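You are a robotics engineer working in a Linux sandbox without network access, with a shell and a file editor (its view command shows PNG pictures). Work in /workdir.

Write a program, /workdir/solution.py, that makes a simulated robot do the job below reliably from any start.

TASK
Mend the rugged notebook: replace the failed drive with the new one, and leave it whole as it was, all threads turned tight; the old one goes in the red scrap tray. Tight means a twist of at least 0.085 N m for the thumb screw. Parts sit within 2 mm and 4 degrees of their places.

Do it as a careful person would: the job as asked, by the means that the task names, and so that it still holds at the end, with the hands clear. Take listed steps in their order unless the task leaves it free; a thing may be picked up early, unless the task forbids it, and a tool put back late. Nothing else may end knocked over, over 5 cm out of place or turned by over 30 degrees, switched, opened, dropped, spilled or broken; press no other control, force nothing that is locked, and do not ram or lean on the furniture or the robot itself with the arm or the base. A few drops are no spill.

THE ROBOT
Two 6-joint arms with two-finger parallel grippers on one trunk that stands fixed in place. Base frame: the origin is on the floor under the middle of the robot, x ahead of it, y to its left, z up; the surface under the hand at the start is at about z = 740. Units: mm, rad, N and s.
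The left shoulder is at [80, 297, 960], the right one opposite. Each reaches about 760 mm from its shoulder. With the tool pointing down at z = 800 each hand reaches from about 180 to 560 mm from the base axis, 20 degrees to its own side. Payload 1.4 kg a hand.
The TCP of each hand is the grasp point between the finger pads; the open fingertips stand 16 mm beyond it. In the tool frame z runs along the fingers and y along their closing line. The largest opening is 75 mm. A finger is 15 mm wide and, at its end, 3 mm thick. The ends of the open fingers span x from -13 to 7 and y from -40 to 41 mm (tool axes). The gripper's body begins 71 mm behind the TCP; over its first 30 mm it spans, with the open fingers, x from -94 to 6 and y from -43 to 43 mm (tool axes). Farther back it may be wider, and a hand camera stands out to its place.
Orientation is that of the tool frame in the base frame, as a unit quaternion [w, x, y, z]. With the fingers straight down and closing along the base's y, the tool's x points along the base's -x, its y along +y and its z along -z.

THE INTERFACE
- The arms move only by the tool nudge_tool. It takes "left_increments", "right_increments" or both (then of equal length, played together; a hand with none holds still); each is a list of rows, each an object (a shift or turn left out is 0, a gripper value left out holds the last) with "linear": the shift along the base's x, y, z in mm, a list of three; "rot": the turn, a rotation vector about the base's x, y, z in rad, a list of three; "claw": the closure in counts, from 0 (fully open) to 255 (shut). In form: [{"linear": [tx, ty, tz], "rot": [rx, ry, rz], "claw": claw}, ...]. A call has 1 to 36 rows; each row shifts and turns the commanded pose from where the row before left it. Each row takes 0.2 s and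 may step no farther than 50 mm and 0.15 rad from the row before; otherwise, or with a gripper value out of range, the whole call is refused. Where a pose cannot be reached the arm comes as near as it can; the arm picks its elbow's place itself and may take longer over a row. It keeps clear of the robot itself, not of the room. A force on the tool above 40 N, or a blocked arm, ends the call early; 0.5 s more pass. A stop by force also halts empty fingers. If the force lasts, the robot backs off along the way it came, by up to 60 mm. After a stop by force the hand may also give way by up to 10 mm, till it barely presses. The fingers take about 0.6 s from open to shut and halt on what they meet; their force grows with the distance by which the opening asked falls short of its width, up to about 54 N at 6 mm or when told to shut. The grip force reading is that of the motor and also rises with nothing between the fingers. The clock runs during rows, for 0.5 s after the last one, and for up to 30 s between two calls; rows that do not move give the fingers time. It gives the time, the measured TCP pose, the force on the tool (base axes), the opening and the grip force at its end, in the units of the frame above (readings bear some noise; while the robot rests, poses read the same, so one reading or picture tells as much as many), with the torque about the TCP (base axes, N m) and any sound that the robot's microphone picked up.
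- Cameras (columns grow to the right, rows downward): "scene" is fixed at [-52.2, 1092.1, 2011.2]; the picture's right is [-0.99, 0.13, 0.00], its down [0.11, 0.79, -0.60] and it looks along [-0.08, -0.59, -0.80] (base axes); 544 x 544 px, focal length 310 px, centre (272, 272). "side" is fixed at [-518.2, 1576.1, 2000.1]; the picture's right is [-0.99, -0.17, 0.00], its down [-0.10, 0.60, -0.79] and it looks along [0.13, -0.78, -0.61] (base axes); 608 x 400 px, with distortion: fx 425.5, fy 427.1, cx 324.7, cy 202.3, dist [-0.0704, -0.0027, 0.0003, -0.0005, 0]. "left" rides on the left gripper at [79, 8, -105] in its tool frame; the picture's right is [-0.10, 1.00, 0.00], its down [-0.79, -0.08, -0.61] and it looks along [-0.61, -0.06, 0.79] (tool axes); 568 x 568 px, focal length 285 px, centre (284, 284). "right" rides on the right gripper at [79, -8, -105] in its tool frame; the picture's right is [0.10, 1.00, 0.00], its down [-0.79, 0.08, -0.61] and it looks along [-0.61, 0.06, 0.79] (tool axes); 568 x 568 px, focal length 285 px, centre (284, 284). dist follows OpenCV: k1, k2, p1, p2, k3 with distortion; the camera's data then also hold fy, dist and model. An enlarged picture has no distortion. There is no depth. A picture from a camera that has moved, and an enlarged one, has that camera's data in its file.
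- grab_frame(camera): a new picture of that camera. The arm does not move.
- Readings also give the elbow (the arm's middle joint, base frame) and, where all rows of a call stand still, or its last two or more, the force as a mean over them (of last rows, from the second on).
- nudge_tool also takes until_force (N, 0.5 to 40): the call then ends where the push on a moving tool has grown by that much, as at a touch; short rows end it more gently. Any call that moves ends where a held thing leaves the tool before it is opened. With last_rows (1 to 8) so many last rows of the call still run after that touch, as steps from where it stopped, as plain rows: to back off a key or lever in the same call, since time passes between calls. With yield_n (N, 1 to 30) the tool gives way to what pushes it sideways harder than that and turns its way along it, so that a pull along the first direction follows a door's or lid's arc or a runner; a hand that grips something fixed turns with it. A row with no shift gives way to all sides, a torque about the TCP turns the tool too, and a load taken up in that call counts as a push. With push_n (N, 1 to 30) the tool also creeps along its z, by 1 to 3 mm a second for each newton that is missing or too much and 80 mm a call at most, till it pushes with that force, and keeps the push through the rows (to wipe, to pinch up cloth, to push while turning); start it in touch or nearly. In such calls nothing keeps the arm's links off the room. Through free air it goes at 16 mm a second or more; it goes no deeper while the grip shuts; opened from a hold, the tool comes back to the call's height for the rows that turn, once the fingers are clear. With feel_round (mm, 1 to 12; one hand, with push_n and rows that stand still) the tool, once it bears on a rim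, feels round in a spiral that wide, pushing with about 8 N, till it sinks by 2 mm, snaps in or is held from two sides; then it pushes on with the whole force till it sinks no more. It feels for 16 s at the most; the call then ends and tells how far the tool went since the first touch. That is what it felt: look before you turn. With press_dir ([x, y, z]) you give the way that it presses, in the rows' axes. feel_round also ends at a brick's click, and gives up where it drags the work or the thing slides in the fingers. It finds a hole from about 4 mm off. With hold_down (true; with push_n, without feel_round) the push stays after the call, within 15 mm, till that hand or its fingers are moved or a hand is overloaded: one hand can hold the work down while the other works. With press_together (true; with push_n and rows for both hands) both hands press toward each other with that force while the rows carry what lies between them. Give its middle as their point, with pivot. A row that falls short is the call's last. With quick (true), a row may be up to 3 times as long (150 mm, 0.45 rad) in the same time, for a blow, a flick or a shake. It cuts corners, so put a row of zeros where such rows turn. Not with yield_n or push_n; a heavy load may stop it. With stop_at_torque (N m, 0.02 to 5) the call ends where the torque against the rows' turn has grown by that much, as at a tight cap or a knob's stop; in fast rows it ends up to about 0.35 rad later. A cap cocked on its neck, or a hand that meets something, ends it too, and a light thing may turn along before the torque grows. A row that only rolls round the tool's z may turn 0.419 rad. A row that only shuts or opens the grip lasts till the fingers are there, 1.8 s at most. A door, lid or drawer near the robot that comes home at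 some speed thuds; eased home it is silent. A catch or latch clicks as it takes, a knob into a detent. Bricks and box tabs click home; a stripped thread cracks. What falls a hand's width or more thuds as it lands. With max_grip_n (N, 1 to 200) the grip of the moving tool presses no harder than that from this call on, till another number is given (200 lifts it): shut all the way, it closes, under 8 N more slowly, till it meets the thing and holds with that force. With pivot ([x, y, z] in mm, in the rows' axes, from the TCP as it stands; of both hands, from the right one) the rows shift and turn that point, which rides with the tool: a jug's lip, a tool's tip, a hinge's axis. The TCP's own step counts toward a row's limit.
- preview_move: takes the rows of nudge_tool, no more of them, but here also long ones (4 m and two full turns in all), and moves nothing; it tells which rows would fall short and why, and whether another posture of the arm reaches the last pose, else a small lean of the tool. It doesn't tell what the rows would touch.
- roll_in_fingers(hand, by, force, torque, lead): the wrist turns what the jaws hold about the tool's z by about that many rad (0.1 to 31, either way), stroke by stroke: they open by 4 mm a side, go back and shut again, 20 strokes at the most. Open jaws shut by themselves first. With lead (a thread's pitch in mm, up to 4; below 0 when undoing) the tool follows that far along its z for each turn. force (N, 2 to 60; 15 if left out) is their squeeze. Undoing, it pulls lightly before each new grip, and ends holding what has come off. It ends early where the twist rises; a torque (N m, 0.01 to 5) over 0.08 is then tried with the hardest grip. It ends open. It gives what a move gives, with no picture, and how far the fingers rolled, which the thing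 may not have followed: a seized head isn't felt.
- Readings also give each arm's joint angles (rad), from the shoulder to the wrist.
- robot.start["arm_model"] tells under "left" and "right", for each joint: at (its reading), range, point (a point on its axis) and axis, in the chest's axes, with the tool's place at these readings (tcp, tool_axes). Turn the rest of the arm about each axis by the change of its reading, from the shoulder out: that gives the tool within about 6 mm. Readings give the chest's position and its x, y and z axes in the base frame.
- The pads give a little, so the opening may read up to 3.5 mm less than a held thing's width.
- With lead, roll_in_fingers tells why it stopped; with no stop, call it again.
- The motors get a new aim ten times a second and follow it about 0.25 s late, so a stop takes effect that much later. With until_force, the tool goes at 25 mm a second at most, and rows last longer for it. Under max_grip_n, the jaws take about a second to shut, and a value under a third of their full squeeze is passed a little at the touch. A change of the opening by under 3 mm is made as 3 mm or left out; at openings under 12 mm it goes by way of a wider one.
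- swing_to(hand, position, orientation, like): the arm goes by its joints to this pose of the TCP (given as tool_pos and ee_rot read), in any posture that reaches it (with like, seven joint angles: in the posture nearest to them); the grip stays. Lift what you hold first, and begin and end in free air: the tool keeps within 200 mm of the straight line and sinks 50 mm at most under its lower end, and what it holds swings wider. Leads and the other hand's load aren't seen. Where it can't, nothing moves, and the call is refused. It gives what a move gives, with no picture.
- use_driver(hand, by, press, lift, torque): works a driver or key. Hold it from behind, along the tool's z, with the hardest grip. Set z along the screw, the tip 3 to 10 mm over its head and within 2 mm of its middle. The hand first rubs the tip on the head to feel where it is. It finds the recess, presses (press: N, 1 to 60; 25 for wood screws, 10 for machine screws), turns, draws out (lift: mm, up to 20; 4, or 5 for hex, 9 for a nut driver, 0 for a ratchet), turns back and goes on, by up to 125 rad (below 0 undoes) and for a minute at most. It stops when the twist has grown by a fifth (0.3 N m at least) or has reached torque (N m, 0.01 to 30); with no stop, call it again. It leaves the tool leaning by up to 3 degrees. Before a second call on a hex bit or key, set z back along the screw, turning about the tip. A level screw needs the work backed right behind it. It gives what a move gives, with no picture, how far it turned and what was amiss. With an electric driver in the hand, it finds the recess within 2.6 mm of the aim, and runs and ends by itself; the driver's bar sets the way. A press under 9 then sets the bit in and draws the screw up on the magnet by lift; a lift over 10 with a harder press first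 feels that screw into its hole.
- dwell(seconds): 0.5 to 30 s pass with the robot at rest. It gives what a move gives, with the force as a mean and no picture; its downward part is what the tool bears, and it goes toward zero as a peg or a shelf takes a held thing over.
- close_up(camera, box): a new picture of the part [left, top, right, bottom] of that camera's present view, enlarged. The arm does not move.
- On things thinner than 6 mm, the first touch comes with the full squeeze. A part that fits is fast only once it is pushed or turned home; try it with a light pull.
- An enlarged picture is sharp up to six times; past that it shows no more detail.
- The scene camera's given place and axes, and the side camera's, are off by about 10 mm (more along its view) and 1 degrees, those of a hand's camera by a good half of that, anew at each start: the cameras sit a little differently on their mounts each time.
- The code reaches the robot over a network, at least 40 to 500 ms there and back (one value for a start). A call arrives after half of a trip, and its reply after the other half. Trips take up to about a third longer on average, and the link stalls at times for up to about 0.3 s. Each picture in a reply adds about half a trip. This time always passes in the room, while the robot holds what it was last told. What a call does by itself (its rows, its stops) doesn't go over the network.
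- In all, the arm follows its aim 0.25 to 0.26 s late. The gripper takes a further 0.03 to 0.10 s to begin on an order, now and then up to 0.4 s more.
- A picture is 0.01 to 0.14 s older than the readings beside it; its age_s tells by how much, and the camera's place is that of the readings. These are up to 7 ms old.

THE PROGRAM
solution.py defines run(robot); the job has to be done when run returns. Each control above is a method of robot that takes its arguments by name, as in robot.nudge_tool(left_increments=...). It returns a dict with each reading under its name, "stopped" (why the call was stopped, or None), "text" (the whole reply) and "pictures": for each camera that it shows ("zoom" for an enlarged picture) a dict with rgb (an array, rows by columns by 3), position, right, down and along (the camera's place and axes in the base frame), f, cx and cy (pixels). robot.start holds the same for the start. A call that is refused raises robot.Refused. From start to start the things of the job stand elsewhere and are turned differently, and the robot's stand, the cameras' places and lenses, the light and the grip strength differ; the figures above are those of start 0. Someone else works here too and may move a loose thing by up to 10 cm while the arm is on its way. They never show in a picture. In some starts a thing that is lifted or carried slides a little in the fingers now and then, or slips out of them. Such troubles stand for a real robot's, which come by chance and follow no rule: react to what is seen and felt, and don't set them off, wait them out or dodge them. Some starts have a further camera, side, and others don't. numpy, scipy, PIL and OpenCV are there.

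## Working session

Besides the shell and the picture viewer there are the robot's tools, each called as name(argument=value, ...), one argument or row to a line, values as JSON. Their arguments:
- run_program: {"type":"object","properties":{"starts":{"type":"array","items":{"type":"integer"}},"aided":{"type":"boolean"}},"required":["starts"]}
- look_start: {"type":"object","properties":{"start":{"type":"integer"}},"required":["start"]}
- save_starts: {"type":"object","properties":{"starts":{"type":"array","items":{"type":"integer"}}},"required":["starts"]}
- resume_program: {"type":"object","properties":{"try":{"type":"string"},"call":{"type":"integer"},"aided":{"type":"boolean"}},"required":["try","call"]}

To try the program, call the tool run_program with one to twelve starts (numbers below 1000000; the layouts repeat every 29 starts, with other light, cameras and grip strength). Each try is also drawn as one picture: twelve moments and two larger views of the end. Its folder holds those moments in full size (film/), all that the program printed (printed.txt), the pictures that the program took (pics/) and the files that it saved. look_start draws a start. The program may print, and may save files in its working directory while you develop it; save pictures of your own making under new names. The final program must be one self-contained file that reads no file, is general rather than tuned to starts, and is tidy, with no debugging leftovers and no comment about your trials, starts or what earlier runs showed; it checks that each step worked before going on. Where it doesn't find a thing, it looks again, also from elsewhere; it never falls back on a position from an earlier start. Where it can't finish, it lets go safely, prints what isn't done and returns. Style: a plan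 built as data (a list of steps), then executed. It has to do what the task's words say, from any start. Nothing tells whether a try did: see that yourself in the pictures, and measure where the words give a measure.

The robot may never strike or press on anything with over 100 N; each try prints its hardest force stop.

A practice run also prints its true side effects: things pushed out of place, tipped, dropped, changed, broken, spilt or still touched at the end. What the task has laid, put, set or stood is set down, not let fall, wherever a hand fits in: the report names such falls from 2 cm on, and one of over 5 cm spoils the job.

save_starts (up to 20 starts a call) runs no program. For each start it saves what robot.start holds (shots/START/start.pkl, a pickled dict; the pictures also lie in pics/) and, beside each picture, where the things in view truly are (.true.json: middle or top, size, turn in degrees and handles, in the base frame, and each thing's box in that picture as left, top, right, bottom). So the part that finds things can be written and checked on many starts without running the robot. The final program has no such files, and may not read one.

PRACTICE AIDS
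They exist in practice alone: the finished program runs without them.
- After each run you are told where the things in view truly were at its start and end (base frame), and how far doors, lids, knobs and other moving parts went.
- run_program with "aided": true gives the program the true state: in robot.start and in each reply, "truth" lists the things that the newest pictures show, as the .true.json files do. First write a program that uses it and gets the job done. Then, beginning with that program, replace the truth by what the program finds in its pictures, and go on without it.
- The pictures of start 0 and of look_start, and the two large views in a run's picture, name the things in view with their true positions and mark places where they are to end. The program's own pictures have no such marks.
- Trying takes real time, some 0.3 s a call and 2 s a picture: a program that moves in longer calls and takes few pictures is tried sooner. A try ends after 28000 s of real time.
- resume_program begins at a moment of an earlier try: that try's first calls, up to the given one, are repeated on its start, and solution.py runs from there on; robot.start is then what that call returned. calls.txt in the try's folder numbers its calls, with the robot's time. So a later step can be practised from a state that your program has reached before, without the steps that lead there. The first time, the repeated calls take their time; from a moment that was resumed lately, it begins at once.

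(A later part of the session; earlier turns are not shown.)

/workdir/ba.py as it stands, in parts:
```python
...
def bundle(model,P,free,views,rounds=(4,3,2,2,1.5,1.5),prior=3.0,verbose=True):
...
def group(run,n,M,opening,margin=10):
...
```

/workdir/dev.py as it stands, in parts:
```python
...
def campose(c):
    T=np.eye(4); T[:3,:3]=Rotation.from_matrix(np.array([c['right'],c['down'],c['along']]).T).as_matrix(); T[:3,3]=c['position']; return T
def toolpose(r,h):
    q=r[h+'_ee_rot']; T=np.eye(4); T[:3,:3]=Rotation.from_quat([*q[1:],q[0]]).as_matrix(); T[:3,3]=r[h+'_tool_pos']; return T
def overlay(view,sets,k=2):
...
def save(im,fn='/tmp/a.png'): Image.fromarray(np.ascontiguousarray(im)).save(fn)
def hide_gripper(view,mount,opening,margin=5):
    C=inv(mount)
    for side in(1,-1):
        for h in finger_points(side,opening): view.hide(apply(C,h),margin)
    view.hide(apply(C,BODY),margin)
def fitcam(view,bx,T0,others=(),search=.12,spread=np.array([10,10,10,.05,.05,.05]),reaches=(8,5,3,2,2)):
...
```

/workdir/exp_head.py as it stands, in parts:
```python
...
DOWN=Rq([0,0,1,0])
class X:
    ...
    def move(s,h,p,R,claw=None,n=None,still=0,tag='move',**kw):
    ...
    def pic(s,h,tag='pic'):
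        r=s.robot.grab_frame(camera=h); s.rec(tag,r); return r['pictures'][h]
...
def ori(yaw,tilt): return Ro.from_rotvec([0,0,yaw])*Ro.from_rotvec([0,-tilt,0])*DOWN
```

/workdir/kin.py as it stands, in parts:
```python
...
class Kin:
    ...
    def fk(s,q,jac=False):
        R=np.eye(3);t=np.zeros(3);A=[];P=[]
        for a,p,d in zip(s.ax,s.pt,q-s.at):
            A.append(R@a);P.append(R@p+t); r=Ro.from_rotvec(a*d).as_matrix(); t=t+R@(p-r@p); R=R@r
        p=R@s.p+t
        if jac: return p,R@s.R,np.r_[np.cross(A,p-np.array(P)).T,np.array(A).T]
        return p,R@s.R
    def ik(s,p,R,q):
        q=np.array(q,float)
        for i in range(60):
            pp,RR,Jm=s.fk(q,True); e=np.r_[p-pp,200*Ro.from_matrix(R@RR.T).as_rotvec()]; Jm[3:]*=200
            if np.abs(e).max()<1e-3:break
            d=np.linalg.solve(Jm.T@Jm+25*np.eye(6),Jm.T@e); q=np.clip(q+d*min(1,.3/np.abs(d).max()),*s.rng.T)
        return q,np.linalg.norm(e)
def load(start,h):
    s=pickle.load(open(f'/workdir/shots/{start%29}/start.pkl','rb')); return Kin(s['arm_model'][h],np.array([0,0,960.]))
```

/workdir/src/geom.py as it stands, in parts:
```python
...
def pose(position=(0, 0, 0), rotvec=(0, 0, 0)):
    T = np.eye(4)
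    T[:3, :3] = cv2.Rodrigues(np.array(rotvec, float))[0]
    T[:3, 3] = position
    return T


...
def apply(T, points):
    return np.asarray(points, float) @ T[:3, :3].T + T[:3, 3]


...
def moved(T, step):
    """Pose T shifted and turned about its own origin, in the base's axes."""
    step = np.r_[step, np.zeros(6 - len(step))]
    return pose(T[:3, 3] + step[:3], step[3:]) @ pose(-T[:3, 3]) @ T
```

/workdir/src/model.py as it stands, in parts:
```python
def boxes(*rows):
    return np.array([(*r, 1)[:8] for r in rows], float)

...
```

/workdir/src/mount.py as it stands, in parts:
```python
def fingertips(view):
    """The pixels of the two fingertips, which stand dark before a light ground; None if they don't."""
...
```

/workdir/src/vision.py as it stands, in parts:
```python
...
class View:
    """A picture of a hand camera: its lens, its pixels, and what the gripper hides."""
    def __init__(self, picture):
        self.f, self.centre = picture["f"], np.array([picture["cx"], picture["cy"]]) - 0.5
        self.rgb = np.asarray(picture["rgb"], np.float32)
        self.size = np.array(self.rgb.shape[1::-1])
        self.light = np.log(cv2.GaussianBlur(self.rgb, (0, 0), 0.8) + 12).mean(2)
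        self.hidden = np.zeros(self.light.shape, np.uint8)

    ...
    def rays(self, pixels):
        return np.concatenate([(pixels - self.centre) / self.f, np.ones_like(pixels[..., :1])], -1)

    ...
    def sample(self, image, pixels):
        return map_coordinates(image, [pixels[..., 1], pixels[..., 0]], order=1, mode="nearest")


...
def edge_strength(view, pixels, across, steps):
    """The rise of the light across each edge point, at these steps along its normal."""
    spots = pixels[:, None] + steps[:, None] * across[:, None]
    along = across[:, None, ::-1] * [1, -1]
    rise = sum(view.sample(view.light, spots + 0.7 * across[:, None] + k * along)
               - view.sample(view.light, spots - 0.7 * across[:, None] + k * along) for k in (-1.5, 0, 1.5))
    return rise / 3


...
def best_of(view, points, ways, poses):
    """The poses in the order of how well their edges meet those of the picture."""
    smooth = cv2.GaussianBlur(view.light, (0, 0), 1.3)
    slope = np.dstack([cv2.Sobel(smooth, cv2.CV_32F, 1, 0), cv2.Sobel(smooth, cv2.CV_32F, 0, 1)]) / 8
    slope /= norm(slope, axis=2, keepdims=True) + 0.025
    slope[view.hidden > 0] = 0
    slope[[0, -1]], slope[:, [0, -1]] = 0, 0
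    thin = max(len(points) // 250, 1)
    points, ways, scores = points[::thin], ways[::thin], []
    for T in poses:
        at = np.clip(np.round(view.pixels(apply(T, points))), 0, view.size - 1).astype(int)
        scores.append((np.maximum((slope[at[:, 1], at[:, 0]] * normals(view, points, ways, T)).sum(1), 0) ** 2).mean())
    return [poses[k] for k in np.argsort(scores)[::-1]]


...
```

```bash
cd /workdir
cat >> dev.py <<'E'
from scipy.optimize import least_squares
exec(open('/workdir/src/mount.py').read())
def mount_of(st,h):
    L=pickle.load(open(f'/workdir/runs/007_start{st}/log.pkl','rb')); Z=[(l,L[i-1]['r']) for i,l in enumerate(L) if l['tag']=='zoom'][3*(h=='right'):][:2]; obs=[]
    for l,r in Z:
        c=l['r']['pictures']['zoom']; v=View(c); obs.append((r[h+'_opening'],v.rays(fingertips(v))[:,:2])); M=inv(toolpose(r,h))@campose(c)
    def res(x):
        C=inv(moved(M,x)); r=[]
        for w,o in obs:
            p=apply(C,[[6,s*(w/2+1.57),15.5] for s in(-1,1)]); r+=list(((p[:,:2]/p[:,2:]-o)*1400).ravel())
        return np.r_[r,x[:3]/6,x[3:]/.01]
    return moved(M,least_squares(res,np.zeros(6)).x),M
E
cat > m1.py <<'E'
from ba import *
def model(p):
    return dict(
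    chassis=boxes((-p.cx,p.cx,p.ry,p.cy,746,p.cz,140),(-p.cx,p.cx,-p.cy,-p.ry,746,p.cz,140),(p.r1,p.cx,-p.ry,p.ry,746,p.cz,140),(-p.cx,p.f1,-p.ry,p.ry,746,p.cz,140),
       (p.m0,p.r0,-p.ry,p.ry,746,p.cz,140),(p.f1,p.m0,p.ey,p.ry,746,p.cz,140),(p.f1,p.m0,-p.ry,-p.ey,746,p.cz,140),(-100,100,-120,120,746,782,20,0),
       (-122,122,-160,160,740,746,60,0),(-200,135,-400,400,700,740,90,0),
       *[(a*100-9.5,a*100+9.5,b*138-9.5,b*138+9.5,746,796,30,0) for a in(-1,1) for b in (-1,1)],(p.j0,p.j1,p.j2,p.j3,p.cz,p.cz+.1,200)),
    cover=boxes((-35,87,-118,118,783,p.vz,60),(p.l0,p.l1,p.l2,p.l3,p.vz,p.vz+.1,200),(p.h0,p.h1,-p.hy,p.hy,p.vz,p.hz,40),(-24,14,62,112,p.vz,p.vz+.1,50,0),(66,86,78,98,783,795,60,0),(66,86,-98,-78,783,795,60,0)),
    battery=boxes((p.b0,p.b1,-p.by,p.by,768,p.bz,55),(p.y0,p.y1,-p.yy,p.yy,p.bz,p.bz+.1,170),(p.b1,p.tx,p.t0,p.t1,p.tz0,p.tz1,55),(p.b1,p.tx,-p.t1,-p.t0,p.tz0,p.tz1,55)))
P=dict(cx=107,cy=145,cz=786,ry=119.5,r0=-36.5,r1=88.5,f1=-99,m0=-45,ey=106,j0=90,j1=103,j2=37,j3=83,vz=786,l0=-11,l1=11,l2=-100,l3=-44,h0=20.5,h1=31.5,hy=32,hz=796,b0=-98,b1=-46,by=105,bz=796,y0=-79.5,y1=-65,yy=60.5,t0=36,t1=54,tz0=787,tz1=789,tx=-26)
M,M0=mount_of(1,'left')
if __name__=='__main__':
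    B=model(NS(**P)); bx=np.vstack(list(B.values())); NB=pose((435,165,0)); views=[]
    for run,n,o in [('006_start1',n,75) for n in ['017','022','028','033','039','044']]+[('005_start1','227',0),('004_start1','024',75),('004_start1','030',75)]:
        vs,C=group(run,n,M,o,3); C=C@inv(M0)@M; T,met,N,st=fitcam(vs[0],bx,inv(C)@NB,search=.05)
        views.append(dict(vs=vs,T={0:T},parts={0:list(B)},C=C,n=n,met=(met,N)))
    P=bundle(model,P,[k for k in P if k not in('bz','by','b0')],views,rounds=(3,2,2,2,1.5,1.5,1.5,1.5))
    for V in views: print(V['n'],V['met'],gap(NB@inv(V['T'][0])@inv(M),V['C']@inv(M))*[1,1,1,57,57,57])
    pickle.dump((P,views),open('/tmp/m1.pkl','wb'))
    V=views[2]; ims=[overlay(V['vs'][k],V['sets'][k],1) for k in (1,2)]+[overlay(views[1]['vs'][1],views[1]['sets'][1],1)]
    save(np.hstack(ims))
E
time python3 m1.py
```

```text
round 3 11133 20934; round 2 13798 20599; round 2 14438 20756; round 2 14536 20633; round 1.5 15366 20761; round 1.5 15495 20765; round 1.5 15542 20903; round 1.5 15569 20972; 
cx=107.19(0.0) cy=145.23(0.0) cz=787.63(0.0) ry=119.72(0.0) r0=-36.55(0.0) r1=88.74(0.0) f1=-100.12(0.0) m0=-44.42(0.0) ey=106.80(0.2) j0=90.59(0.1) j1=103.79(0.1) j2=36.92(0.1) j3=83.22(0.1) vz=787.93(0.1) l0=-11.13(0.0) l1=11.17(0.0) l2=-100.16(0.1) l3=-43.85(0.0) h0=20.45(0.0) h1=32.05(0.1) hy=31.71(0.0) hz=796.30(0.1) b1=-45.92(0.0) y0=-79.73(0.0) y1=-65.21(0.0) yy=60.97(0.1) t0=36.24(0.1) t1=54.20(0.1) tz0=787.06(0.9) tz1=790.98(0.2) tx=-25.95(0.2)
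017 (512, 651) [ 0.18  1.99  2.85  1.06  0.45 -0.65]
022 (407, 479) [ 0.75  1.28  2.67  0.93  0.36 -0.52]
028 (340, 405) [ 2.68  5.68  0.66  1.17  0.02 -0.35]
033 (478, 614) [ 1.34  2.32  1.76  1.19  0.65 -0.57]
039 (276, 333) [-1.42 -1.01  2.08  0.5   0.92 -0.69]
044 (377, 440) [-0.39  2.39  1.78  0.94  0.54 -0.34]
227 (592, 711) [ 2.    3.51  2.48  1.08  0.51 -0.28]
024 (309, 586) [-0.63  4.25  3.82  1.85  2.7   0.06]
030 (485, 582) [ 1.57  2.01  2.99  0.86  0.41 -0.52]
real	0m10.505s
user	0m17.281s
sys	0m0.459s
```

View /tmp/a.png

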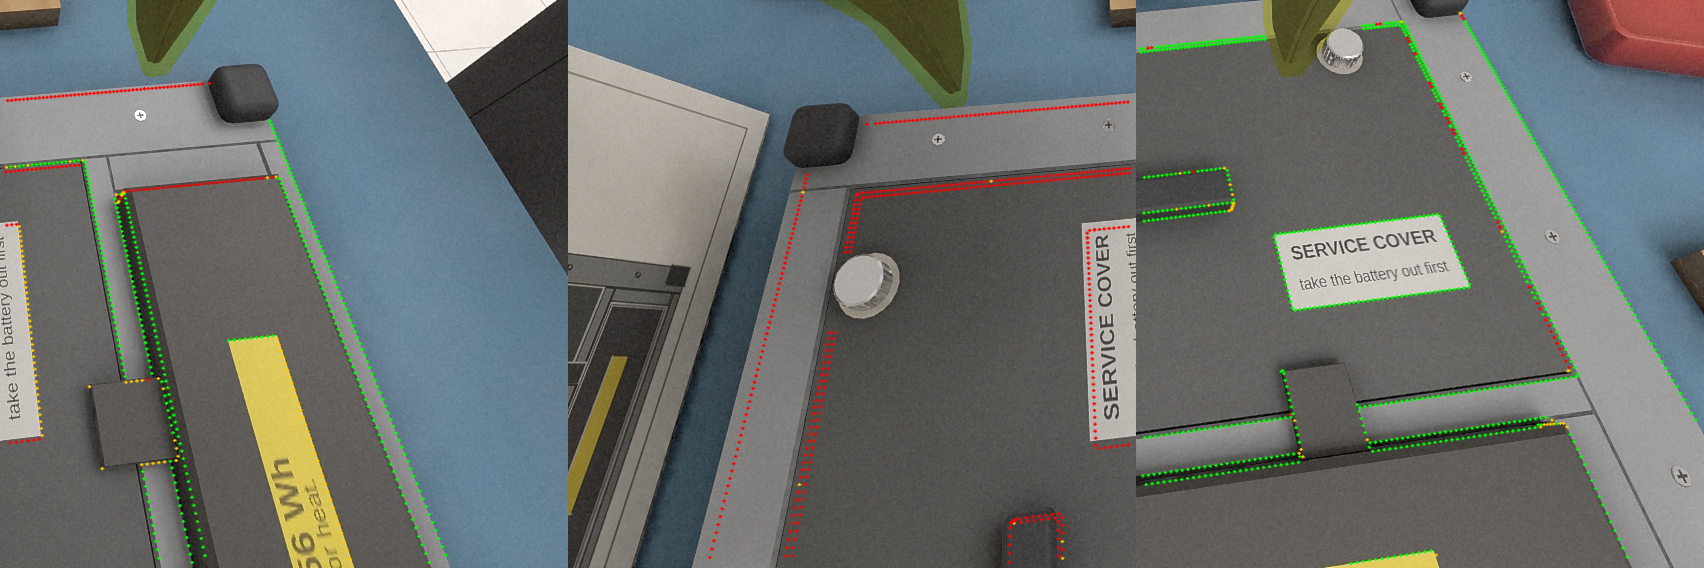

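```bash
cd /workdir; cat > e.py <<'E'
def run(robot):
    x=X(robot)
    def show(tag,r):
        print(tag,round(r['time_s'],1),'cmd',np.round(x.cmd['left'][0],1),'pos',r['left_tool_pos'],'F',r['left_contact_force'],r['left_torque'],r['stopped'],[k for k in r if len(k)>22 and 'allow' not in k])
    x.move('right',[250,-250,1000],DOWN)
    for P,R in (([430,420,790],ori(0,.5)),([330,400,790],ori(-1.2,0))):
        P=np.array(P,float)
        x.move('left',P+[0,0,100],R,claw=255)
        show('over',x.move('left',P,R,still=2))
        for d in (20,30,35,40,45,50,60,70,60,50,40,0):
            show('press',x.move('left',P-[0,0,d],R,still=3,n=3,tag='press'))
        for v in ([0,0,-55],[10,0,-55],[-10,0,-55],[0,10,-55],[0,-10,-55],[0,0,0]):
            show('side',x.move('left',P+v,R,still=3,n=3,tag='press'))
    r=x.move('left',P-[0,0,70],R,n=20,until_force=6); show('until',r); print(r['text'][-400:])
    r=x.move('left',P-[0,0,70],R,n=1,still=3); show('rest',r)
    show('up',x.move('left',P-[0,0,30],R,still=2))
    show('up',x.move('left',P-[0,0,50],R,still=2))
    r=x.move('left',P-[0,0,50],R,n=15,push_n=12,press_dir=[0,0,-1]); show('push',r); print(r['text'][-400:])
    r=x.move('left',P-[0,0,50],R,n=1,still=3); show('rest',r)
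    show('up',x.move('left',P-[0,0,10],R,still=2))
    show('up',x.move('left',P-[0,0,30],R,still=2))
    x.save()
E
cat exp_head.py e.py > solution.py
```

```text
(no output)
```

run_program(
  starts=[1],
)

```text
start 1: the program ran to its end; ended at 94 s after 49 calls; force stops 1, the hardest at 40 N; side effects: none; picture: runs/008_start1/film.png
truly, at the start (base frame, mm): service cover middle [461.0, 165.0, 789.0], turned -90.0 degrees; drive middle [290.0, -130.0, 750.0], turned -110.0 degrees; clip-in battery middle [373.0, 165.0, 782.0], turned -90.0 degrees; thumb screw middle [511.0, 253.0, 786.0], turned -90.0 degrees; thumb screw middle [511.0, 77.0, 786.0], turned -90.0 degrees; red scrap tray top [548.0, -148.0, 744.0], turned -107.0 degrees; rugged notebook middle [435.0, 165.0, 771.0], turned -90.0 degrees; screw block middle [410.0, -100.0, 748.0], turned -90.0 degrees; steel thumb nut middle [281.0, -365.0, 757.0], turned 90.0 degrees; cooler clip middle [329.0, -365.0, 762.0], turned -90.0 degrees; red scrap tray middle [548.0, -148.0, 752.0], turned -107.0 degrees; notebook leaflet middle [678.0, 206.0, 873.0], turned -90.0 degrees; cooler clip middle [329.0, -410.0, 762.0], turned -90.0 degrees
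truly, at the end (base frame, mm): service cover middle [461.0, 165.0, 789.0], turned -90.0 degrees; drive middle [290.0, -130.0, 750.0], turned -110.0 degrees; clip-in battery middle [373.0, 165.0, 782.0], turned -90.0 degrees; thumb screw middle [511.0, 253.0, 786.0], turned -90.0 degrees; thumb screw middle [511.0, 77.0, 786.0], turned -90.0 degrees; red scrap tray top [548.0, -148.0, 744.0], turned -107.0 degrees; rugged notebook middle [435.0, 165.0, 771.0], turned -90.0 degrees; steel thumb nut middle [281.0, -365.0, 757.0], turned 90.0 degrees; cooler clip middle [329.0, -365.0, 762.0], turned -90.0 degrees; blue precision screwdriver middle [322.0, 695.0, 747.0], turned 4.0 degrees; red precision screwdriver middle [372.0, 695.0, 747.0], turned 4.0 degrees; white precision screwdriver middle [280.0, 695.0, 747.0], turned -178.0 degrees; steel thumb nut middle [281.0, -411.0, 757.0], turned 90.0 degrees; yellow precision screwdriver middle [421.0, 695.0, 747.0], turned 2.0 degrees; cooler clip middle [329.0, -410.0, 762.0], turned -90.0 degrees; parts block middle [305.0, -435.0, 746.0], turned -90.0 degrees
] F [-0.3, -0.1, -1.5] [-0.03, -0.04, 0.04] None []
side 68.6 cmd [330. 400. 735.] pos [335.4, 402.9, 761.8] F [0.8, -0.4, 1.1] [-0.04, 0.03, 0.04] None []
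side 70.5 cmd [340. 400. 735.] pos [341.8, 402.7, 760.0] F [-3.2, 0.0, 1.3] [0.05, -0.03, -0.03] None []
side 72.4 cmd [320. 400. 735.] pos [325.4, 400.6, 755.4] F [3.7, -0.1, 0.2] [0.01, 0.04, 0.02] None []
side 74.2 cmd [330. 410. 735.] pos [334.0, 409.2, 760.1] F [-2.4, -2.4, 1.0] [0.01, -0.03, 0.06] None []
side 76.0 cmd [330. 390. 735.] pos [334.1, 392.3, 758.2] F [0.4, 1.7, 0.3] [-0.04, 0.02, -0.03] None []
side 77.8 cmd [330. 400. 790.] pos [328.8, 399.3, 806.1] F [0.5, 0.0, -2.1] [-0.01, -0.05, -0.01] None []
until 82.4 cmd [330. 400. 720.] pos [335.4, 399.9, 755.5] F [-0.6, -0.5, 0.9] [0.0, 0.05, -0.01] stopped in row 20 (left hand): the force on the tool changed by as much as was asked; the commanded pose now lies on the row's line, as far along as the tool got ['stopped in row 20 (left hand)']
4]
right_elbow: [49.9, -302.0, 1222.1]
left joints allow a turn about the tool's z of: [0.524, -3.665]
chest position: [-0.1, 0.1, 959.9]
chest axes: [[1.0, 0.0, 0.0], [0.0, 1.0, 0.0], [0.0, 0.0, 1.0]]
stops so far: 1, the hardest at 40 N
stopped in row 20 (left hand): the force on the tool changed by as much as was asked; the commanded pose now lies on the row's line, as far along as the tool got
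rest 83.8 cmd [330. 400. 720.] pos [335.4, 399.9, 755.5] F [0.7, 0.5, 1.1] [-0.05, 0.04, 0.02] None []
up 85.3 cmd [330. 400. 760.] pos [332.7, 399.5, 788.5] F [-1.1, -1.0, -1.0] [0.03, -0.02, -0.02] None []
up 86.5 cmd [330. 400. 740.] pos [340.7, 401.5, 779.0] F [-0.1, -0.5, 1.4] [0.0, 0.03, 0.02] None []
push 90.1 cmd [330. 400. 740.] pos [339.2, 401.4, 754.1] F [-3.3, -1.6, 13.5] [0.0, -0.01, -0.05] None []
-0.06]
right_torque: [0.0, 0.0, 0.02]
right_opening: 75.0
right_grasp_force: 0.0
right_joint angles: [0.204, -0.115, 0.0, 1.855, 1.401, 1.573, 0.204]
right_elbow: [49.9, -302.0, 1222.1]
left joints allow a turn about the tool's z of: [0.524, -3.665]
chest position: [-0.3, -0.1, 959.9]
chest axes: [[1.0, 0.0, 0.0002], [0.0, 1.0, 0.0002], [-0.0002, -0.0002, 1.0]]
stops so far: 1, the hardest at 40 N
rest 91.5 cmd [330. 400. 740.] pos [339.2, 401.4, 754.1] F [-3.3, -2.4, 13.7] [0.03, -0.02, -0.04] None []
up 92.9 cmd [330. 400. 780.] pos [331.9, 399.9, 773.8] F [-0.1, -0.6, -0.9] [0.0, -0.01, 0.01] None []
up 94.1 cmd [330. 400. 760.] pos [339.0, 401.7, 763.1] F [1.0, 0.9, 1.1] [0.01, 0.04, -0.01] None []
```

```bash
cd /workdir; head -36 runs/008_start1/printed.txt | cut -c1-260
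```

```text
over 7.7 cmd [430. 420. 790.] pos [431.6, 421.4, 798.9] F [0.1, 0.0, 0.5] [0.0, 0.03, 0.04] None []
press 9.6 cmd [430. 420. 770.] pos [432.2, 421.7, 776.0] F [0.6, 0.5, 2.2] [-0.03, 0.02, 0.02] None []
press 11.4 cmd [430. 420. 760.] pos [432.8, 421.6, 764.6] F [1.5, 0.0, 1.9] [0.01, 0.06, 0.03] None []
press 13.2 cmd [430. 420. 755.] pos [432.5, 420.9, 760.2] F [-0.1, 0.2, 1.4] [-0.01, 0.05, 0.05] None []
press 15.0 cmd [430. 420. 750.] pos [432.7, 421.7, 757.9] F [-1.5, 0.0, 5.6] [-0.03, 0.04, 0.02] None []
press 16.8 cmd [430. 420. 745.] pos [432.6, 421.9, 757.4] F [-4.1, -0.1, 9.9] [0.0, 0.02, -0.01] None []
press 18.6 cmd [430. 420. 740.] pos [432.1, 422.1, 757.4] F [-5.1, -1.1, 13.3] [0.01, 0.09, 0.04] None []
press 20.4 cmd [430. 420. 730.] pos [432.2, 421.9, 756.5] F [-8.3, -2.1, 22.7] [0.02, 0.19, 0.02] None []
press 22.2 cmd [430. 420. 720.] pos [432.7, 420.8, 755.0] F [-15.5, -3.0, 33.0] [0.02, 0.17, -0.04] None []
press 24.0 cmd [430. 420. 730.] pos [432.7, 421.2, 756.4] F [-10.6, -2.7, 24.3] [-0.01, 0.22, 0.01] None []
press 25.8 cmd [430. 420. 740.] pos [432.8, 421.2, 757.1] F [-5.6, -1.1, 16.2] [-0.03, 0.18, 0.02] None []
press 27.6 cmd [430. 420. 750.] pos [432.7, 421.0, 757.8] F [-2.8, -0.3, 8.7] [-0.03, 0.11, 0.01] None []
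press 29.4 cmd [430. 420. 790.] pos [423.6, 417.2, 782.9] F [-0.2, 0.3, -2.4] [-0.01, 0.02, 0.03] None []
side 30.7 cmd [430. 420. 735.] pos [433.5, 421.0, 759.2] F [-0.5, 0.7, 0.3] [0.0, -0.03, 0.01] stopped in row 4 (left hand): the force on the tool passed its limit at 40 N (the readings are from after the stop); the commanded pose is now the measured one ['sto
side 32.6 cmd [440. 420. 735.] pos [443.2, 423.1, 759.9] F [-3.4, -0.1, 0.6] [-0.01, -0.04, -0.01] None []
side 34.4 cmd [420. 420. 735.] pos [431.4, 421.3, 758.9] F [3.4, 0.6, -1.5] [0.02, 0.02, 0.02] None []
side 36.2 cmd [430. 430. 735.] pos [432.5, 429.4, 760.7] F [-1.2, -1.4, 0.9] [0.03, -0.03, 0.04] None []
side 38.0 cmd [430. 410. 735.] pos [434.5, 414.3, 758.8] F [1.3, 2.1, 1.0] [-0.03, -0.05, -0.07] None []
side 39.8 cmd [430. 420. 790.] pos [428.7, 418.4, 806.4] F [-0.7, -0.5, -2.0] [0.01, -0.03, 0.06] None []
over 45.1 cmd [330. 400. 790.] pos [333.8, 402.4, 817.1] F [0.4, 0.1, 1.0] [-0.05, 0.03, 0.02] None []
press 46.9 cmd [330. 400. 770.] pos [333.0, 402.0, 796.1] F [-0.2, -0.1, 1.1] [-0.05, 0.06, 0.01] None []
press 48.7 cmd [330. 400. 760.] pos [334.6, 401.4, 786.6] F [0.3, 0.6, 1.8] [-0.04, 0.03, -0.01] None []
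press 50.5 cmd [330. 400. 755.] pos [335.1, 401.7, 782.0] F [-1.2, 0.4, 1.0] [-0.05, 0.01, 0.01] None []
press 52.4 cmd [330. 400. 750.] pos [334.8, 401.4, 777.4] F [0.5, 0.1, 0.8] [-0.05, 0.06, -0.02] None []
press 54.1 cmd [330. 400. 745.] pos [334.5, 401.2, 771.1] F [-0.3, 1.0, 0.6] [-0.03, 0.01, -0.03] None []
press 56.0 cmd [330. 400. 740.] pos [335.2, 401.5, 767.2] F [0.5, 1.4, 1.6] [-0.07, 0.04, -0.01] None []
press 57.8 cmd [330. 400. 730.] pos [335.6, 401.4, 756.3] F [-0.2, 0.1, 0.6] [-0.06, 0.05, -0.01] None []
press 59.6 cmd [330. 400. 720.] pos [335.7, 402.2, 754.6] F [-1.9, -1.3, 10.2] [0.01, 0.03, -0.03] None []
press 61.4 cmd [330. 400. 730.] pos [335.8, 402.0, 755.3] F [0.6, -1.4, 4.7] [0.07, -0.06, -0.02] None []
press 63.2 cmd [330. 400. 740.] pos [332.5, 401.5, 759.4] F [0.3, 0.3, -0.8] [0.0, -0.02, 0.02] None []
press 65.0 cmd [330. 400. 750.] pos [329.7, 400.6, 767.8] F [1.4, 0.0, -1.2] [0.02, -0.02, 0.02] None []
press 66.8 cmd [330. 400. 790.] pos [330.3, 401.5, 807.9] F [-0.3, -0.1, -1.5] [-0.03, -0.04, 0.04] None []
side 68.6 cmd [330. 400. 735.] pos [335.4, 402.9, 761.8] F [0.8, -0.4, 1.1] [-0.04, 0.03, 0.04] None []
side 70.5 cmd [340. 400. 735.] pos [341.8, 402.7, 760.0] F [-3.2, 0.0, 1.3] [0.05, -0.03, -0.03] None []
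side 72.4 cmd [320. 400. 735.] pos [325.4, 400.6, 755.4] F [3.7, -0.1, 0.2] [0.01, 0.04, 0.02] None []
side 74.2 cmd [330. 410. 735.] pos [334.0, 409.2, 760.1] F [-2.4, -2.4, 1.0] [0.01, -0.03, 0.06] None []
```

```bash
cd /workdir; cat > an.py <<'E'
from kin import *
np.set_printoptions(precision=2,suppress=True,linewidth=200)
L=pickle.load(open('runs/008_start1/log.pkl','rb')); K=load(1,'left')
for i,l in enumerate(L[1:15]):
    r=l['r']; q=np.array(r['left_joint angles'])[J]; p,R,Jm=K.fk(q,True)
    pc,Rc=np.array(l['cmd']['left'][0]),Ro.from_quat(l['cmd']['left'][1]).as_matrix()
    qc,_=K.ik(pc,Rc,q); Jm[:3]/=1000
    tau=Jm.T@np.r_[r['left_contact_force'],r['left_torque']]
    print(pc[2],'dq',np.round((q-qc)*1000),'tau',tau,r['left_contact_force'],Ro.from_matrix(R@Rc.T).as_rotvec()*57)
print(Jm)
E
python3 an.py
```

```text
890.0 dq [ 6. -9. -6.  7. 11.  6.] tau [ 0.23 -0.24  0.23  0.37 -0.09  0.12] [-1.2, -1.2, 1.2] [ 0.51 -0.2   0.25]
790.0 dq [ -1. -21. -11.  27.   1.  -1.] tau [-0.03 -0.17 -0.14 -0.03  0.02  0.03] [0.1, 0.0, 0.5] [ 0.19 -0.27  0.04]
770.0 dq [ -1. -13.  -9.  15.   1.  -1.] tau [-0.13 -0.92 -0.82 -0.3   0.01  0.01] [0.6, 0.5, 2.2] [ 0.21 -0.32  0.04]
760.0 dq [ -1.  -8. -11.  14.   1.  -1.] tau [ 0.15 -0.93 -1.   -0.41 -0.06  0.02] [1.5, 0.0, 1.9] [ 0.19 -0.27  0.04]
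755.0 dq [  1. -12.  -9.  13.   1.  -1.] tau [-0.14 -0.47 -0.27 -0.05  0.05  0.04] [-0.1, 0.2, 1.4] [ 0.23 -0.37 -0.07]
750.0 dq [ -1. -21.  -9.  24.   1.  -1.] tau [-0.2  -1.75 -0.66 -0.04  0.    0.03] [-1.5, 0.0, 5.6] [ 0.19 -0.27  0.04]
745.0 dq [ -1. -35. -10.  39.   1.  -1.] tau [-0.45 -2.87 -0.63  0.19  0.07 -0.01] [-4.1, -0.1, 9.9] [ 0.19 -0.27  0.04]
740.0 dq [ -4. -51. -11.  55.  -3.  -2.] tau [-0.25 -3.82 -0.82  0.29 -0.03  0.08] [-5.1, -1.1, 13.3] [ 0.07 -0.44  0.06]
730.0 dq [ -4. -81. -13.  86.  -5.  -2.] tau [-0.25 -6.54 -1.47  0.47 -0.12  0.1 ] [-8.3, -2.1, 22.7] [-0.03 -0.48  0.  ]
720.0 dq [  -1. -111.  -12.  116.   -5.   -1.] tau [-0.71 -8.93 -0.83  1.33 -0.07  0.09] [-15.5, -3.0, 33.0] [-0.06 -0.48 -0.12]
730.0 dq [ -4. -81. -13.  86.  -8.  -1.] tau [-0.29 -6.61 -0.8   0.94 -0.15  0.14] [-10.6, -2.7, 24.3] [-0.2  -0.53 -0.02]
740.0 dq [ -4. -49. -11.  55.  -8.  -1.] tau [-0.29 -4.69 -1.18  0.3  -0.07  0.08] [-5.6, -1.1, 16.2] [-0.24 -0.42 -0.02]
750.0 dq [ -3. -21.  -9.  22.  -8.  -1.] tau [-0.24 -2.57 -0.76  0.1  -0.01  0.04] [-2.8, -0.3, 8.7] [-0.2  -0.53 -0.08]
790.0 dq [-3. 10. 17. -4. -8. -1.] tau [-0.16  0.9   0.64  0.2   0.1   0.02] [-0.2, 0.3, -2.4] [-0.79  1.07 -0.08]
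[[ 0.12 -0.17 -0.39 -0.22 -0.05 -0.  ]
 [-0.36 -0.06 -0.14 -0.08  0.16 -0.04]
 [ 0.   -0.36 -0.24 -0.07 -0.01  0.  ]
 [ 0.   -0.35 -0.35 -0.35  0.84 -0.46]
 [ 0.    0.94  0.94  0.94  0.31  0.01]
 [-1.    0.   -0.    0.    0.44  0.89]]
```

```bash
cd /workdir
python3 - <<'E'
s=open('/workdir/src/vision.py').read()
s=s.replace("self.light = np.log(cv2.GaussianBlur(self.rgb, (0, 0), 0.8) + 12).mean(2)","self.light = cv2.GaussianBlur(self.rgb, (0, 0), 0.7).mean(2)")
s=s.replace('''    rise = sum(view.sample(view.light, spots + 0.7 * across[:, None] + k * along)
               - view.sample(view.light, spots - 0.7 * across[:, None] + k * along) for k in (-1.5, 0, 1.5))
    return rise / 3
''','''    after, before = (sum(view.sample(view.light, spots + side * across[:, None] + k * along) for k in (-1.5, 0, 1.5))
                     for side in (0.7, -0.7))
    return (after - before) / (after.mean(1, keepdims=True) + 36)
''')
s=s.replace("smooth = cv2.GaussianBlur(view.light, (0, 0), 1.3)","smooth = np.log(cv2.GaussianBlur(view.light, (0, 0), 1.3) + 12)")
open('/workdir/src/vision.py','w').write(s)
E
cat > e.py <<'E'
NBS={0:(535,215),1:(435,165),19:(485,115)}
def run(robot):
    x=X(robot); rng=np.random.default_rng(1)
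    nb=[t['centre'] for t in robot.start['truth'] if t['name']=='service cover'][0]; nb=np.array([nb[0]-26,nb[1],0])
    x.move('right',[250,-250,1000],DOWN)
    x.move('left',nb+[-40,0,930],ori(0,.3))
    for k in range(14):
        yaw=rng.uniform(-1.5,1.0); tilt=rng.uniform(.3,.55) if abs(yaw)<1 else rng.uniform(0,.2)
        P=nb+[rng.uniform(-30,20) if abs(yaw)<1 else rng.uniform(-70,-30),rng.uniform(-40,80),rng.uniform(850,890)]
        x.move('left',P,ori(yaw,tilt),still=3); x.pic('left')
        if k%2: continue
        for j in range(2):
            x.move('left',P+rng.normal(size=3)*8,Ro.from_rotvec(rng.normal(size=3)*.04)*ori(yaw,tilt),still=3); x.pic('left')
    x.save()
E
cat exp_head.py e.py > solution.py
```

```text
(no output)
```

run_program(
  starts=[1,0,19],
  aided=true,
)

```text
start 1: the program ran to its end; ended at 64 s after 58 calls; force stops 0; side effects: none; picture: runs/009_start1/film.png
truly, at the start (base frame, mm): service cover middle [461.0, 165.0, 789.0], turned -90.0 degrees; drive middle [290.0, -130.0, 750.0], turned -110.0 degrees; clip-in battery middle [373.0, 165.0, 782.0], turned -90.0 degrees; thumb screw middle [511.0, 253.0, 786.0], turned -90.0 degrees; thumb screw middle [511.0, 77.0, 786.0], turned -90.0 degrees; red scrap tray top [548.0, -148.0, 744.0], turned -107.0 degrees; rugged notebook middle [435.0, 165.0, 771.0], turned -90.0 degrees; screw block middle [410.0, -100.0, 748.0], turned -90.0 degrees; steel thumb nut middle [281.0, -365.0, 757.0], turned 90.0 degrees; cooler clip middle [329.0, -365.0, 762.0], turned -90.0 degrees; red scrap tray middle [548.0, -148.0, 752.0], turned -107.0 degrees; notebook leaflet middle [678.0, 206.0, 873.0], turned -90.0 degrees; cooler clip middle [329.0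, -410.0, 762.0], turned -90.0 degrees
truly, at the end (base frame, mm): service cover middle [461.0, 165.0, 789.0], turned -90.0 degrees; drive middle [290.0, -130.0, 750.0], turned -110.0 degrees; clip-in battery middle [373.0, 165.0, 782.0], turned -90.0 degrees; thumb screw middle [511.0, 253.0, 786.0], turned -90.0 degrees; thumb screw middle [511.0, 77.0, 786.0], turned -90.0 degrees; red scrap tray top [548.0, -148.0, 744.0], turned -107.0 degrees; rugged notebook middle [435.0, 165.0, 771.0], turned -90.0 degrees; notebook leaflet middle [678.0, 206.0, 873.0], turned -90.0 degrees; steel thumb nut middle [281.0, -365.0, 757.0], turned 90.0 degrees; cooler clip middle [329.0, -365.0, 762.0], turned -90.0 degrees; steel thumb nut middle [281.0, -411.0, 757.0], turned 90.0 degrees; cooler clip middle [329.0, -410.0, 762.0], turned -90.0 degrees; parts block middle [305.0, -435.0, 746.0], turned -90.0 degrees; steel thumb nut middle [281.0, -457.0, 757.0], turned 90.0 degrees; beeper middle [329.0, -455.0, 754.0], turned -90.0 degrees; screw block middle [410.0, -100.0, 748.0], turned -90.0 degrees

start 0: the program ran to its end; ended at 87 s after 58 calls; force stops 0; side effects: none; picture: runs/009_start0/film.png
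truly, at the start (base frame, mm): service cover middle [561.0, 215.0, 789.0], turned -90.0 degrees; drive middle [396.0, -91.0, 750.0], turned -44.0 degrees; clip-in battery middle [473.0, 215.0, 782.0], turned -90.0 degrees; thumb screw middle [611.0, 303.0, 786.0], turned -90.0 degrees; thumb screw middle [611.0, 127.0, 786.0], turned -90.0 degrees; red scrap tray top [639.0, -67.0, 744.0], turned -78.0 degrees; screw block middle [510.0, -50.0, 748.0], turned -90.0 degrees; steel thumb nut middle [381.0, -315.0, 757.0], turned 90.0 degrees; rugged notebook middle [535.0, 215.0, 771.0], turned -90.0 degrees; cooler clip middle [429.0, -315.0, 762.0], turned -90.0 degrees; steel thumb nut middle [381.0, -361.0, 757.0], turned 90.0 degrees; cooler clip middle [429.0, -360.0, 762.0], turned -90.0 degrees; parts block middle [405.0, -385.0, 746.0], turned -90.0 degrees; steel thumb nut middle [381.0, -407.0, 757.0], turned 90.0 degrees; beeper middle [429.0, -405.0, 754.0], turned -90.0 degrees; red scrap tray middle [639.0, -67.0, 752.0], turned -78.0 degrees
truly, at the end (base frame, mm): service cover middle [561.0, 215.0, 789.0], turned -90.0 degrees; drive middle [396.0, -91.0, 750.0], turned -44.0 degrees; clip-in battery middle [473.0, 215.0, 782.0], turned -90.0 degrees; thumb screw middle [611.0, 303.0, 786.0], turned -90.0 degrees; red scrap tray top [639.0, -67.0, 744.0], turned -78.0 degrees; rugged notebook middle [535.0, 215.0, 771.0], turned -90.0 degrees; notebook leaflet middle [789.0, 249.0, 873.0], turned -89.0 degrees; steel thumb nut middle [381.0, -315.0, 757.0], turned 90.0 degrees; steel thumb nut middle [381.0, -361.0, 757.0], turned 90.0 degrees; cooler clip middle [429.0, -315.0, 762.0], turned -90.0 degrees; steel thumb nut middle [381.0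, -407.0, 757.0], turned 90.0 degrees; parts block middle [405.0, -385.0, 746.0], turned -90.0 degrees; beeper middle [429.0, -405.0, 754.0], turned -90.0 degrees; screw block middle [510.0, -50.0, 748.0], turned -90.0 degrees; steel thumb nut middle [381.0, -453.0, 757.0], turned 90.0 degrees; red scrap tray middle [639.0, -67.0, 752.0], turned -78.0 degrees

start 19: the program ran to its end; ended at 71 s after 58 calls; force stops 0; side effects: none; picture: runs/009_start19/film.png
truly, at the start (base frame, mm): service cover middle [511.0, 115.0, 789.0], turned -90.0 degrees; drive middle [329.0, -221.0, 750.0], turned 6.0 degrees; clip-in battery middle [423.0, 115.0, 782.0], turned -90.0 degrees; thumb screw middle [561.0, 203.0, 786.0], turned -90.0 degrees; thumb screw middle [561.0, 27.0, 786.0], turned -90.0 degrees; red scrap tray top [560.0, -173.0, 744.0], turned -89.0 degrees; screw block middle [460.0, -150.0, 748.0], turned -90.0 degrees; white precision screwdriver middle [330.0, 645.0, 747.0], turned -178.0 degrees; blue precision screwdriver middle [372.0, 645.0, 747.0], turned 4.0 degrees; red precision screwdriver middle [422.0, 645.0, 747.0], turned 4.0 degrees; red scrap tray middle [560.0, -173.0, 752.0], turned -89.0 degrees; steel thumb nut middle [331.0, -415.0, 757.0], turned 90.0 degrees; yellow precision screwdriver middle [471.0, 645.0, 747.0], turned 2.0 degrees; cooler clip middle [379.0, -415.0, 762.0], turned -90.0 degrees; green precision screwdriver middle [319.0, 780.0, 747.0], turned -5.0 degrees; rugged notebook middle [485.0, 115.0, 771.0], turned -90.0 degrees
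truly, at the end (base frame, mm): service cover middle [511.0, 115.0, 789.0], turned -90.0 degrees; drive middle [329.0, -221.0, 750.0], turned 6.0 degrees; clip-in battery middle [423.0, 115.0, 782.0], turned -90.0 degrees; thumb screw middle [561.0, 203.0, 786.0], turned -90.0 degrees; red scrap tray top [560.0, -173.0, 744.0], turned -89.0 degrees; rugged notebook middle [485.0, 115.0, 771.0], turned -90.0 degrees; notebook leaflet middle [734.0, 115.0, 873.0], turned -90.0 degrees; steel thumb nut middle [331.0, -415.0, 757.0], turned 90.0 degrees; cooler clip middle [379.0, -415.0, 762.0], turned -90.0 degrees; steel thumb nut middle [331.0, -461.0, 757.0], turned 90.0 degrees; screw block middle [460.0, -150.0, 748.0], turned -90.0 degrees; cooler clip middle [379.0, -460.0, 762.0], turned -90.0 degrees; parts block middle [355.0, -485.0, 746.0], turned -90.0 degrees; steel thumb nut middle [331.0, -507.0, 757.0], turned 90.0 degrees; red scrap tray middle [560.0, -173.0, 752.0], turned -89.0 degrees; beeper middle [379.0, -505.0, 754.0], turned -90.0 degrees
```

```bash
cd /workdir; cat > an.py <<'E'
from m1 import *
import kin
P,_=pickle.load(open('/tmp/m1.pkl','rb')); NBS={0:(535,215),1:(435,165),19:(485,115)}
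B=model(NS(**P)); bx=np.vstack(list(B.values())); views=[]
for st in (1,0,19):
    M,M0=mount_of(st,'left'); NB=pose((*NBS[st],0)); L=pickle.load(open(f'runs/009_start{st}/log.pkl','rb'))
    for i,l in enumerate(L):
        if l['tag']!='pic': continue
        r=L[i-1]['r']; c=l['r']['pictures']['left']; v=View(c); hide_gripper(v,M,75,3); Tr=toolpose(r,'left')
        T,met,N,s=fitcam(v,bx,inv(Tr@M)@NB,search=.1)
        views.append(dict(vs=[v],T={0:T},parts={0:list(B)},Tr=Tr,st=st,met=(met,N),M=M,NB=NB,r=r,drift=norm((Tr@M0)[:3,3]-c['position'])))
print([V['met'] for V in views if V['met'][0]<.7*V['met'][1]])
views=[V for V in views if V['met'][0]>.6*V['met'][1]]
P=bundle(model,P,[k for k in P if k not in('cz','cy','j2')],views,rounds=(2,1.5,1.5,1.5))
pickle.dump((P,None),open('/tmp/m2.pkl','wb'))
out=[dict(st=V['st'],Tr=V['Tr'],Tt=V['NB']@inv(V['T'][0])@inv(V['M']),r=V['r'],drift=V['drift']) for V in views]
pickle.dump(out,open('/tmp/err.pkl','wb'))
E
time python3 an.py
cat > an2.py <<'E'
from dev import *
import kin
D=pickle.load(open('/tmp/err.pkl','rb'))
for st in (1,0,19):
    K=kin.load(st,'left'); X=[];print('start',st)
    for d in D:
        if d['st']!=st: continue
        q0=np.array(d['r']['left_joint angles'])[kin.J]; q,_=K.ik(d['Tr'][:3,3],d['Tr'][:3,:3],q0); qt,_=K.ik(d['Tt'][:3,3],d['Tt'][:3,:3],q)
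        X.append((q,qt-q,gap(d['Tt'],d['Tr']),K.fk(q,True)[2]))
        if st==0: print(np.round(q,1),np.round((qt-q)*1000),np.round(X[-1][2]*[1,1,1,57,57,57],1),round(d['drift'],1))
    A=np.vstack([np.c_[x[3],np.eye(6)[:,:3]] for x in X]); b=np.hstack([x[2] for x in X]); w=np.tile([1,1,1,200,200,200],len(X))
    print('gap mean',np.mean([x[2] for x in X],0)*[1,1,1,57,57,57],'sd',np.std([x[2] for x in X],0)*[1,1,1,57,57,57])
    s=np.linalg.lstsq(A*w[:,None],b*w,rcond=None)[0]; print(s[:6]*1000,s[6:],'res',(A@s-b).reshape(-1,6).std(0)*[1,1,1,57,57,57])
E
python3 an2.py
```

```text
[(175, 356), (234, 408)]
round 2 29510 36691; round 1.5 31382 36518; round 1.5 31608 36612; round 1.5 31689 36659; 
cx=106.99(0.0) ry=119.73(0.0) r0=-36.32(0.0) r1=88.74(0.1) f1=-100.03(0.0) m0=-44.16(0.1) ey=107.17(0.0) j0=90.58(0.1) j1=104.01(0.1) j3=83.16(0.1) vz=787.82(0.0) l0=-11.12(0.0) l1=11.25(0.0) l2=-100.15(0.0) l3=-43.84(0.0) h0=20.57(0.0) h1=32.39(0.0) hy=31.65(0.0) hz=796.25(0.0) b0=-97.95(0.0) b1=-45.86(0.0) by=105.10(0.0) bz=795.76(0.0) y0=-79.19(0.0) y1=-64.64(0.0) yy=61.42(0.1) t0=36.11(0.0) t1=53.98(0.0) tz0=787.48(0.7) tz1=791.44(0.1) tx=-25.87(0.1)
start 1
gap mean [-1.11  3.41  0.64  1.26  0.59 -0.34] sd [0.97 1.3  0.87 0.21 0.13 0.19]
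[ -1.23  -9.54  23.2    2.48  13.67 -13.72] [ 5.11 -2.1   3.67] res [0.71 1.11 0.41 0.13 0.07 0.16]
start 0
[ 0.   0.5  1.8  0.4  1.5 -0.2] [  6.   0. -11.  22.  20.  41.] [-1.8 -1.2  1.3 -0.1  0.8  2.2] 0.3
[ 0.   0.5  1.7  0.4  1.5 -0.2] [  0.   0. -11.  24.  18.  42.] [-2.   1.   1.5 -0.2  0.9  2.6] 0.4
[ 0.   0.5  1.7  0.4  1.5 -0.2] [  6.  -2. -11.  25.  21.  40.] [-2.1 -0.8  2.1 -0.1  0.9  2.2] 0.8
[ 0.1  0.6  1.5  0.7  1.4 -0.4] [ 0. -1. -9. 17. 21. 41.] [-1.9  1.8  2.3  0.5  0.7  2.6] 0.4
[ 0.1  0.6  1.5  0.5  1.4 -0.2] [  4.   1. -11.  21.  18.  39.] [-2.1 -0.5  0.9 -0.1  0.9  2.2] 0.3
[ 0.1  0.6  1.6  0.4  1.5 -0.2] [ 1.  0. -9. 20. 20. 41.] [-2.3  1.   0.9 -0.2  0.8  2.5] 0.3
[ 0.   0.6  1.5  0.4  1.4 -0.2] [ 6. -1. -9. 21. 21. 40.] [-2.3 -1.2  1.4 -0.3  0.9  2.2] 0.2
[0.2 0.6 1.5 0.6 1.7 0.3] [  1.   2. -12.  23.  16.  37.] [-1.2  1.1  1.2 -0.   0.4  2.2] 0.4
[ 0.2  0.7  1.3  0.7  1.6 -0. ] [  4.   2. -14.  23.  23.  39.] [-1.7  0.3  1.9  0.4  0.6  2.3] 0.1
[0.2 0.7 1.3 0.7 1.6 0. ] [  2.   4. -17.  27.  20.  39.] [-1.6  1.1  1.8  0.2  0.6  2.4] 0.4
[ 0.2  0.6  1.4  0.7  1.5 -0. ] [  7.   4. -14.  24.  23.  40.] [-2.2 -1.   0.9  0.5  0.8  2.2] 0.1
[0.2 0.7 1.4 0.6 1.7 0.3] [  0.   1. -13.  23.  16.  38.] [-1.1  1.2  1.8 -0.1  0.4  2.3] 0.2
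[0.2 0.7 1.4 0.6 1.7 0.3] [  1.   3. -14.  24.  16.  38.] [-1.1  0.8  1.5 -0.1  0.4  2.3] 0.2
[0.3 0.7 1.3 0.7 1.7 0.3] [  0.   4. -17.  27.  16.  39.] [-0.9  1.2  1.9 -0.   0.4  2.4] 0.8
[0.2 0.9 1.  1.  1.8 0.8] [  6.   5. -18.  25.  15.  40.] [-0.8 -1.6  2.3  0.4  0.1  2. ] 0.5
[ 0.1  0.6  1.6  0.6  1.3 -0.5] [ 6. -1. -8. 18. 23. 38.] [-2.3  0.2  1.3  0.5  1.   2.2] 0.4
[ 0.1  0.6  1.6  0.5  1.3 -0.6] [ 5. -1. -9. 18. 22. 41.] [-2.   0.1  1.7  0.4  1.   2.3] 0.2
[ 0.1  0.6  1.6  0.6  1.3 -0.5] [  1.  -0. -10.  20.  22.  38.] [-1.8  2.3  1.6  0.5  1.   2.4] 0.4
[0.2 0.8 1.2 0.8 1.6 0. ] [  0.   3. -14.  22.  18.  39.] [-1.3  1.2  2.   0.3  0.5  2.4] 0.4
[ 0.2  0.8  1.3  1.1  1.5 -1.1] [  6.   2. -11.  12.  21.  42.] [-1.4  0.2  2.4  1.2  0.1  2. ] 0.5
[ 0.2  0.8  1.2  1.1  1.5 -1.1] [  6.   1. -11.  12.  22.  40.] [-1.1  0.6  3.2  1.2  0.   2. ] 0.3
[ 0.3  0.7  1.3  1.1  1.6 -1.1] [ 3. -2. -4.  7. 21. 42.] [-1.6  2.   2.6  1.1 -0.3  2.3] 0.5
[ 0.1  0.7  1.3  0.9  1.3 -0.7] [ 7. -1. -7. 13. 24. 40.] [-2.4 -0.1  1.5  0.8  0.7  2.1] 0.4
[0.2 0.6 1.4 0.7 1.8 0.5] [ -0.   3. -17.  25.  12.  39.] [-0.5  0.8  2.2 -0.2  0.1  2.2] 0.4
[0.1 0.6 1.4 0.7 1.8 0.5] [  6.   2. -14.  23.  14.  39.] [-0.8 -1.7  2.4 -0.   0.1  2. ] 0.1
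[0.1 0.6 1.4 0.7 1.8 0.5] [  5.   4. -17.  27.  13.  41.] [-1.  -1.5  2.2 -0.1  0.2  2.1] 0.5
[0.1 0.7 1.4 0.8 1.9 1. ] [  5.   2. -16.  24.   9.  40.] [ 0.4 -1.6  3.  -0.  -0.2  2. ] 0.7
gap mean [-1.51  0.22  1.85  0.24  0.52  2.24] sd [0.65 1.18 0.59 0.44 0.38 0.17]
[-0.47 -3.99  6.5   7.25 17.46 35.71] [ 1.62 -2.03  2.28] res [0.55 1.16 0.4  0.19 0.2  0.14]
start 19
gap mean [-1.45  2.12  1.78  0.31  0.03 -3.75] sd [1.7  1.47 0.69 0.63 0.68 0.19]
[ -6.96  -2.51  17.64 -19.39 -22.76 -71.61] [-1.19 -0.19  5.04] res [0.69 1.09 0.45 0.13 0.1  0.18]
real	0m39.964s
user	0m47.855s
sys	0m0.881s
```

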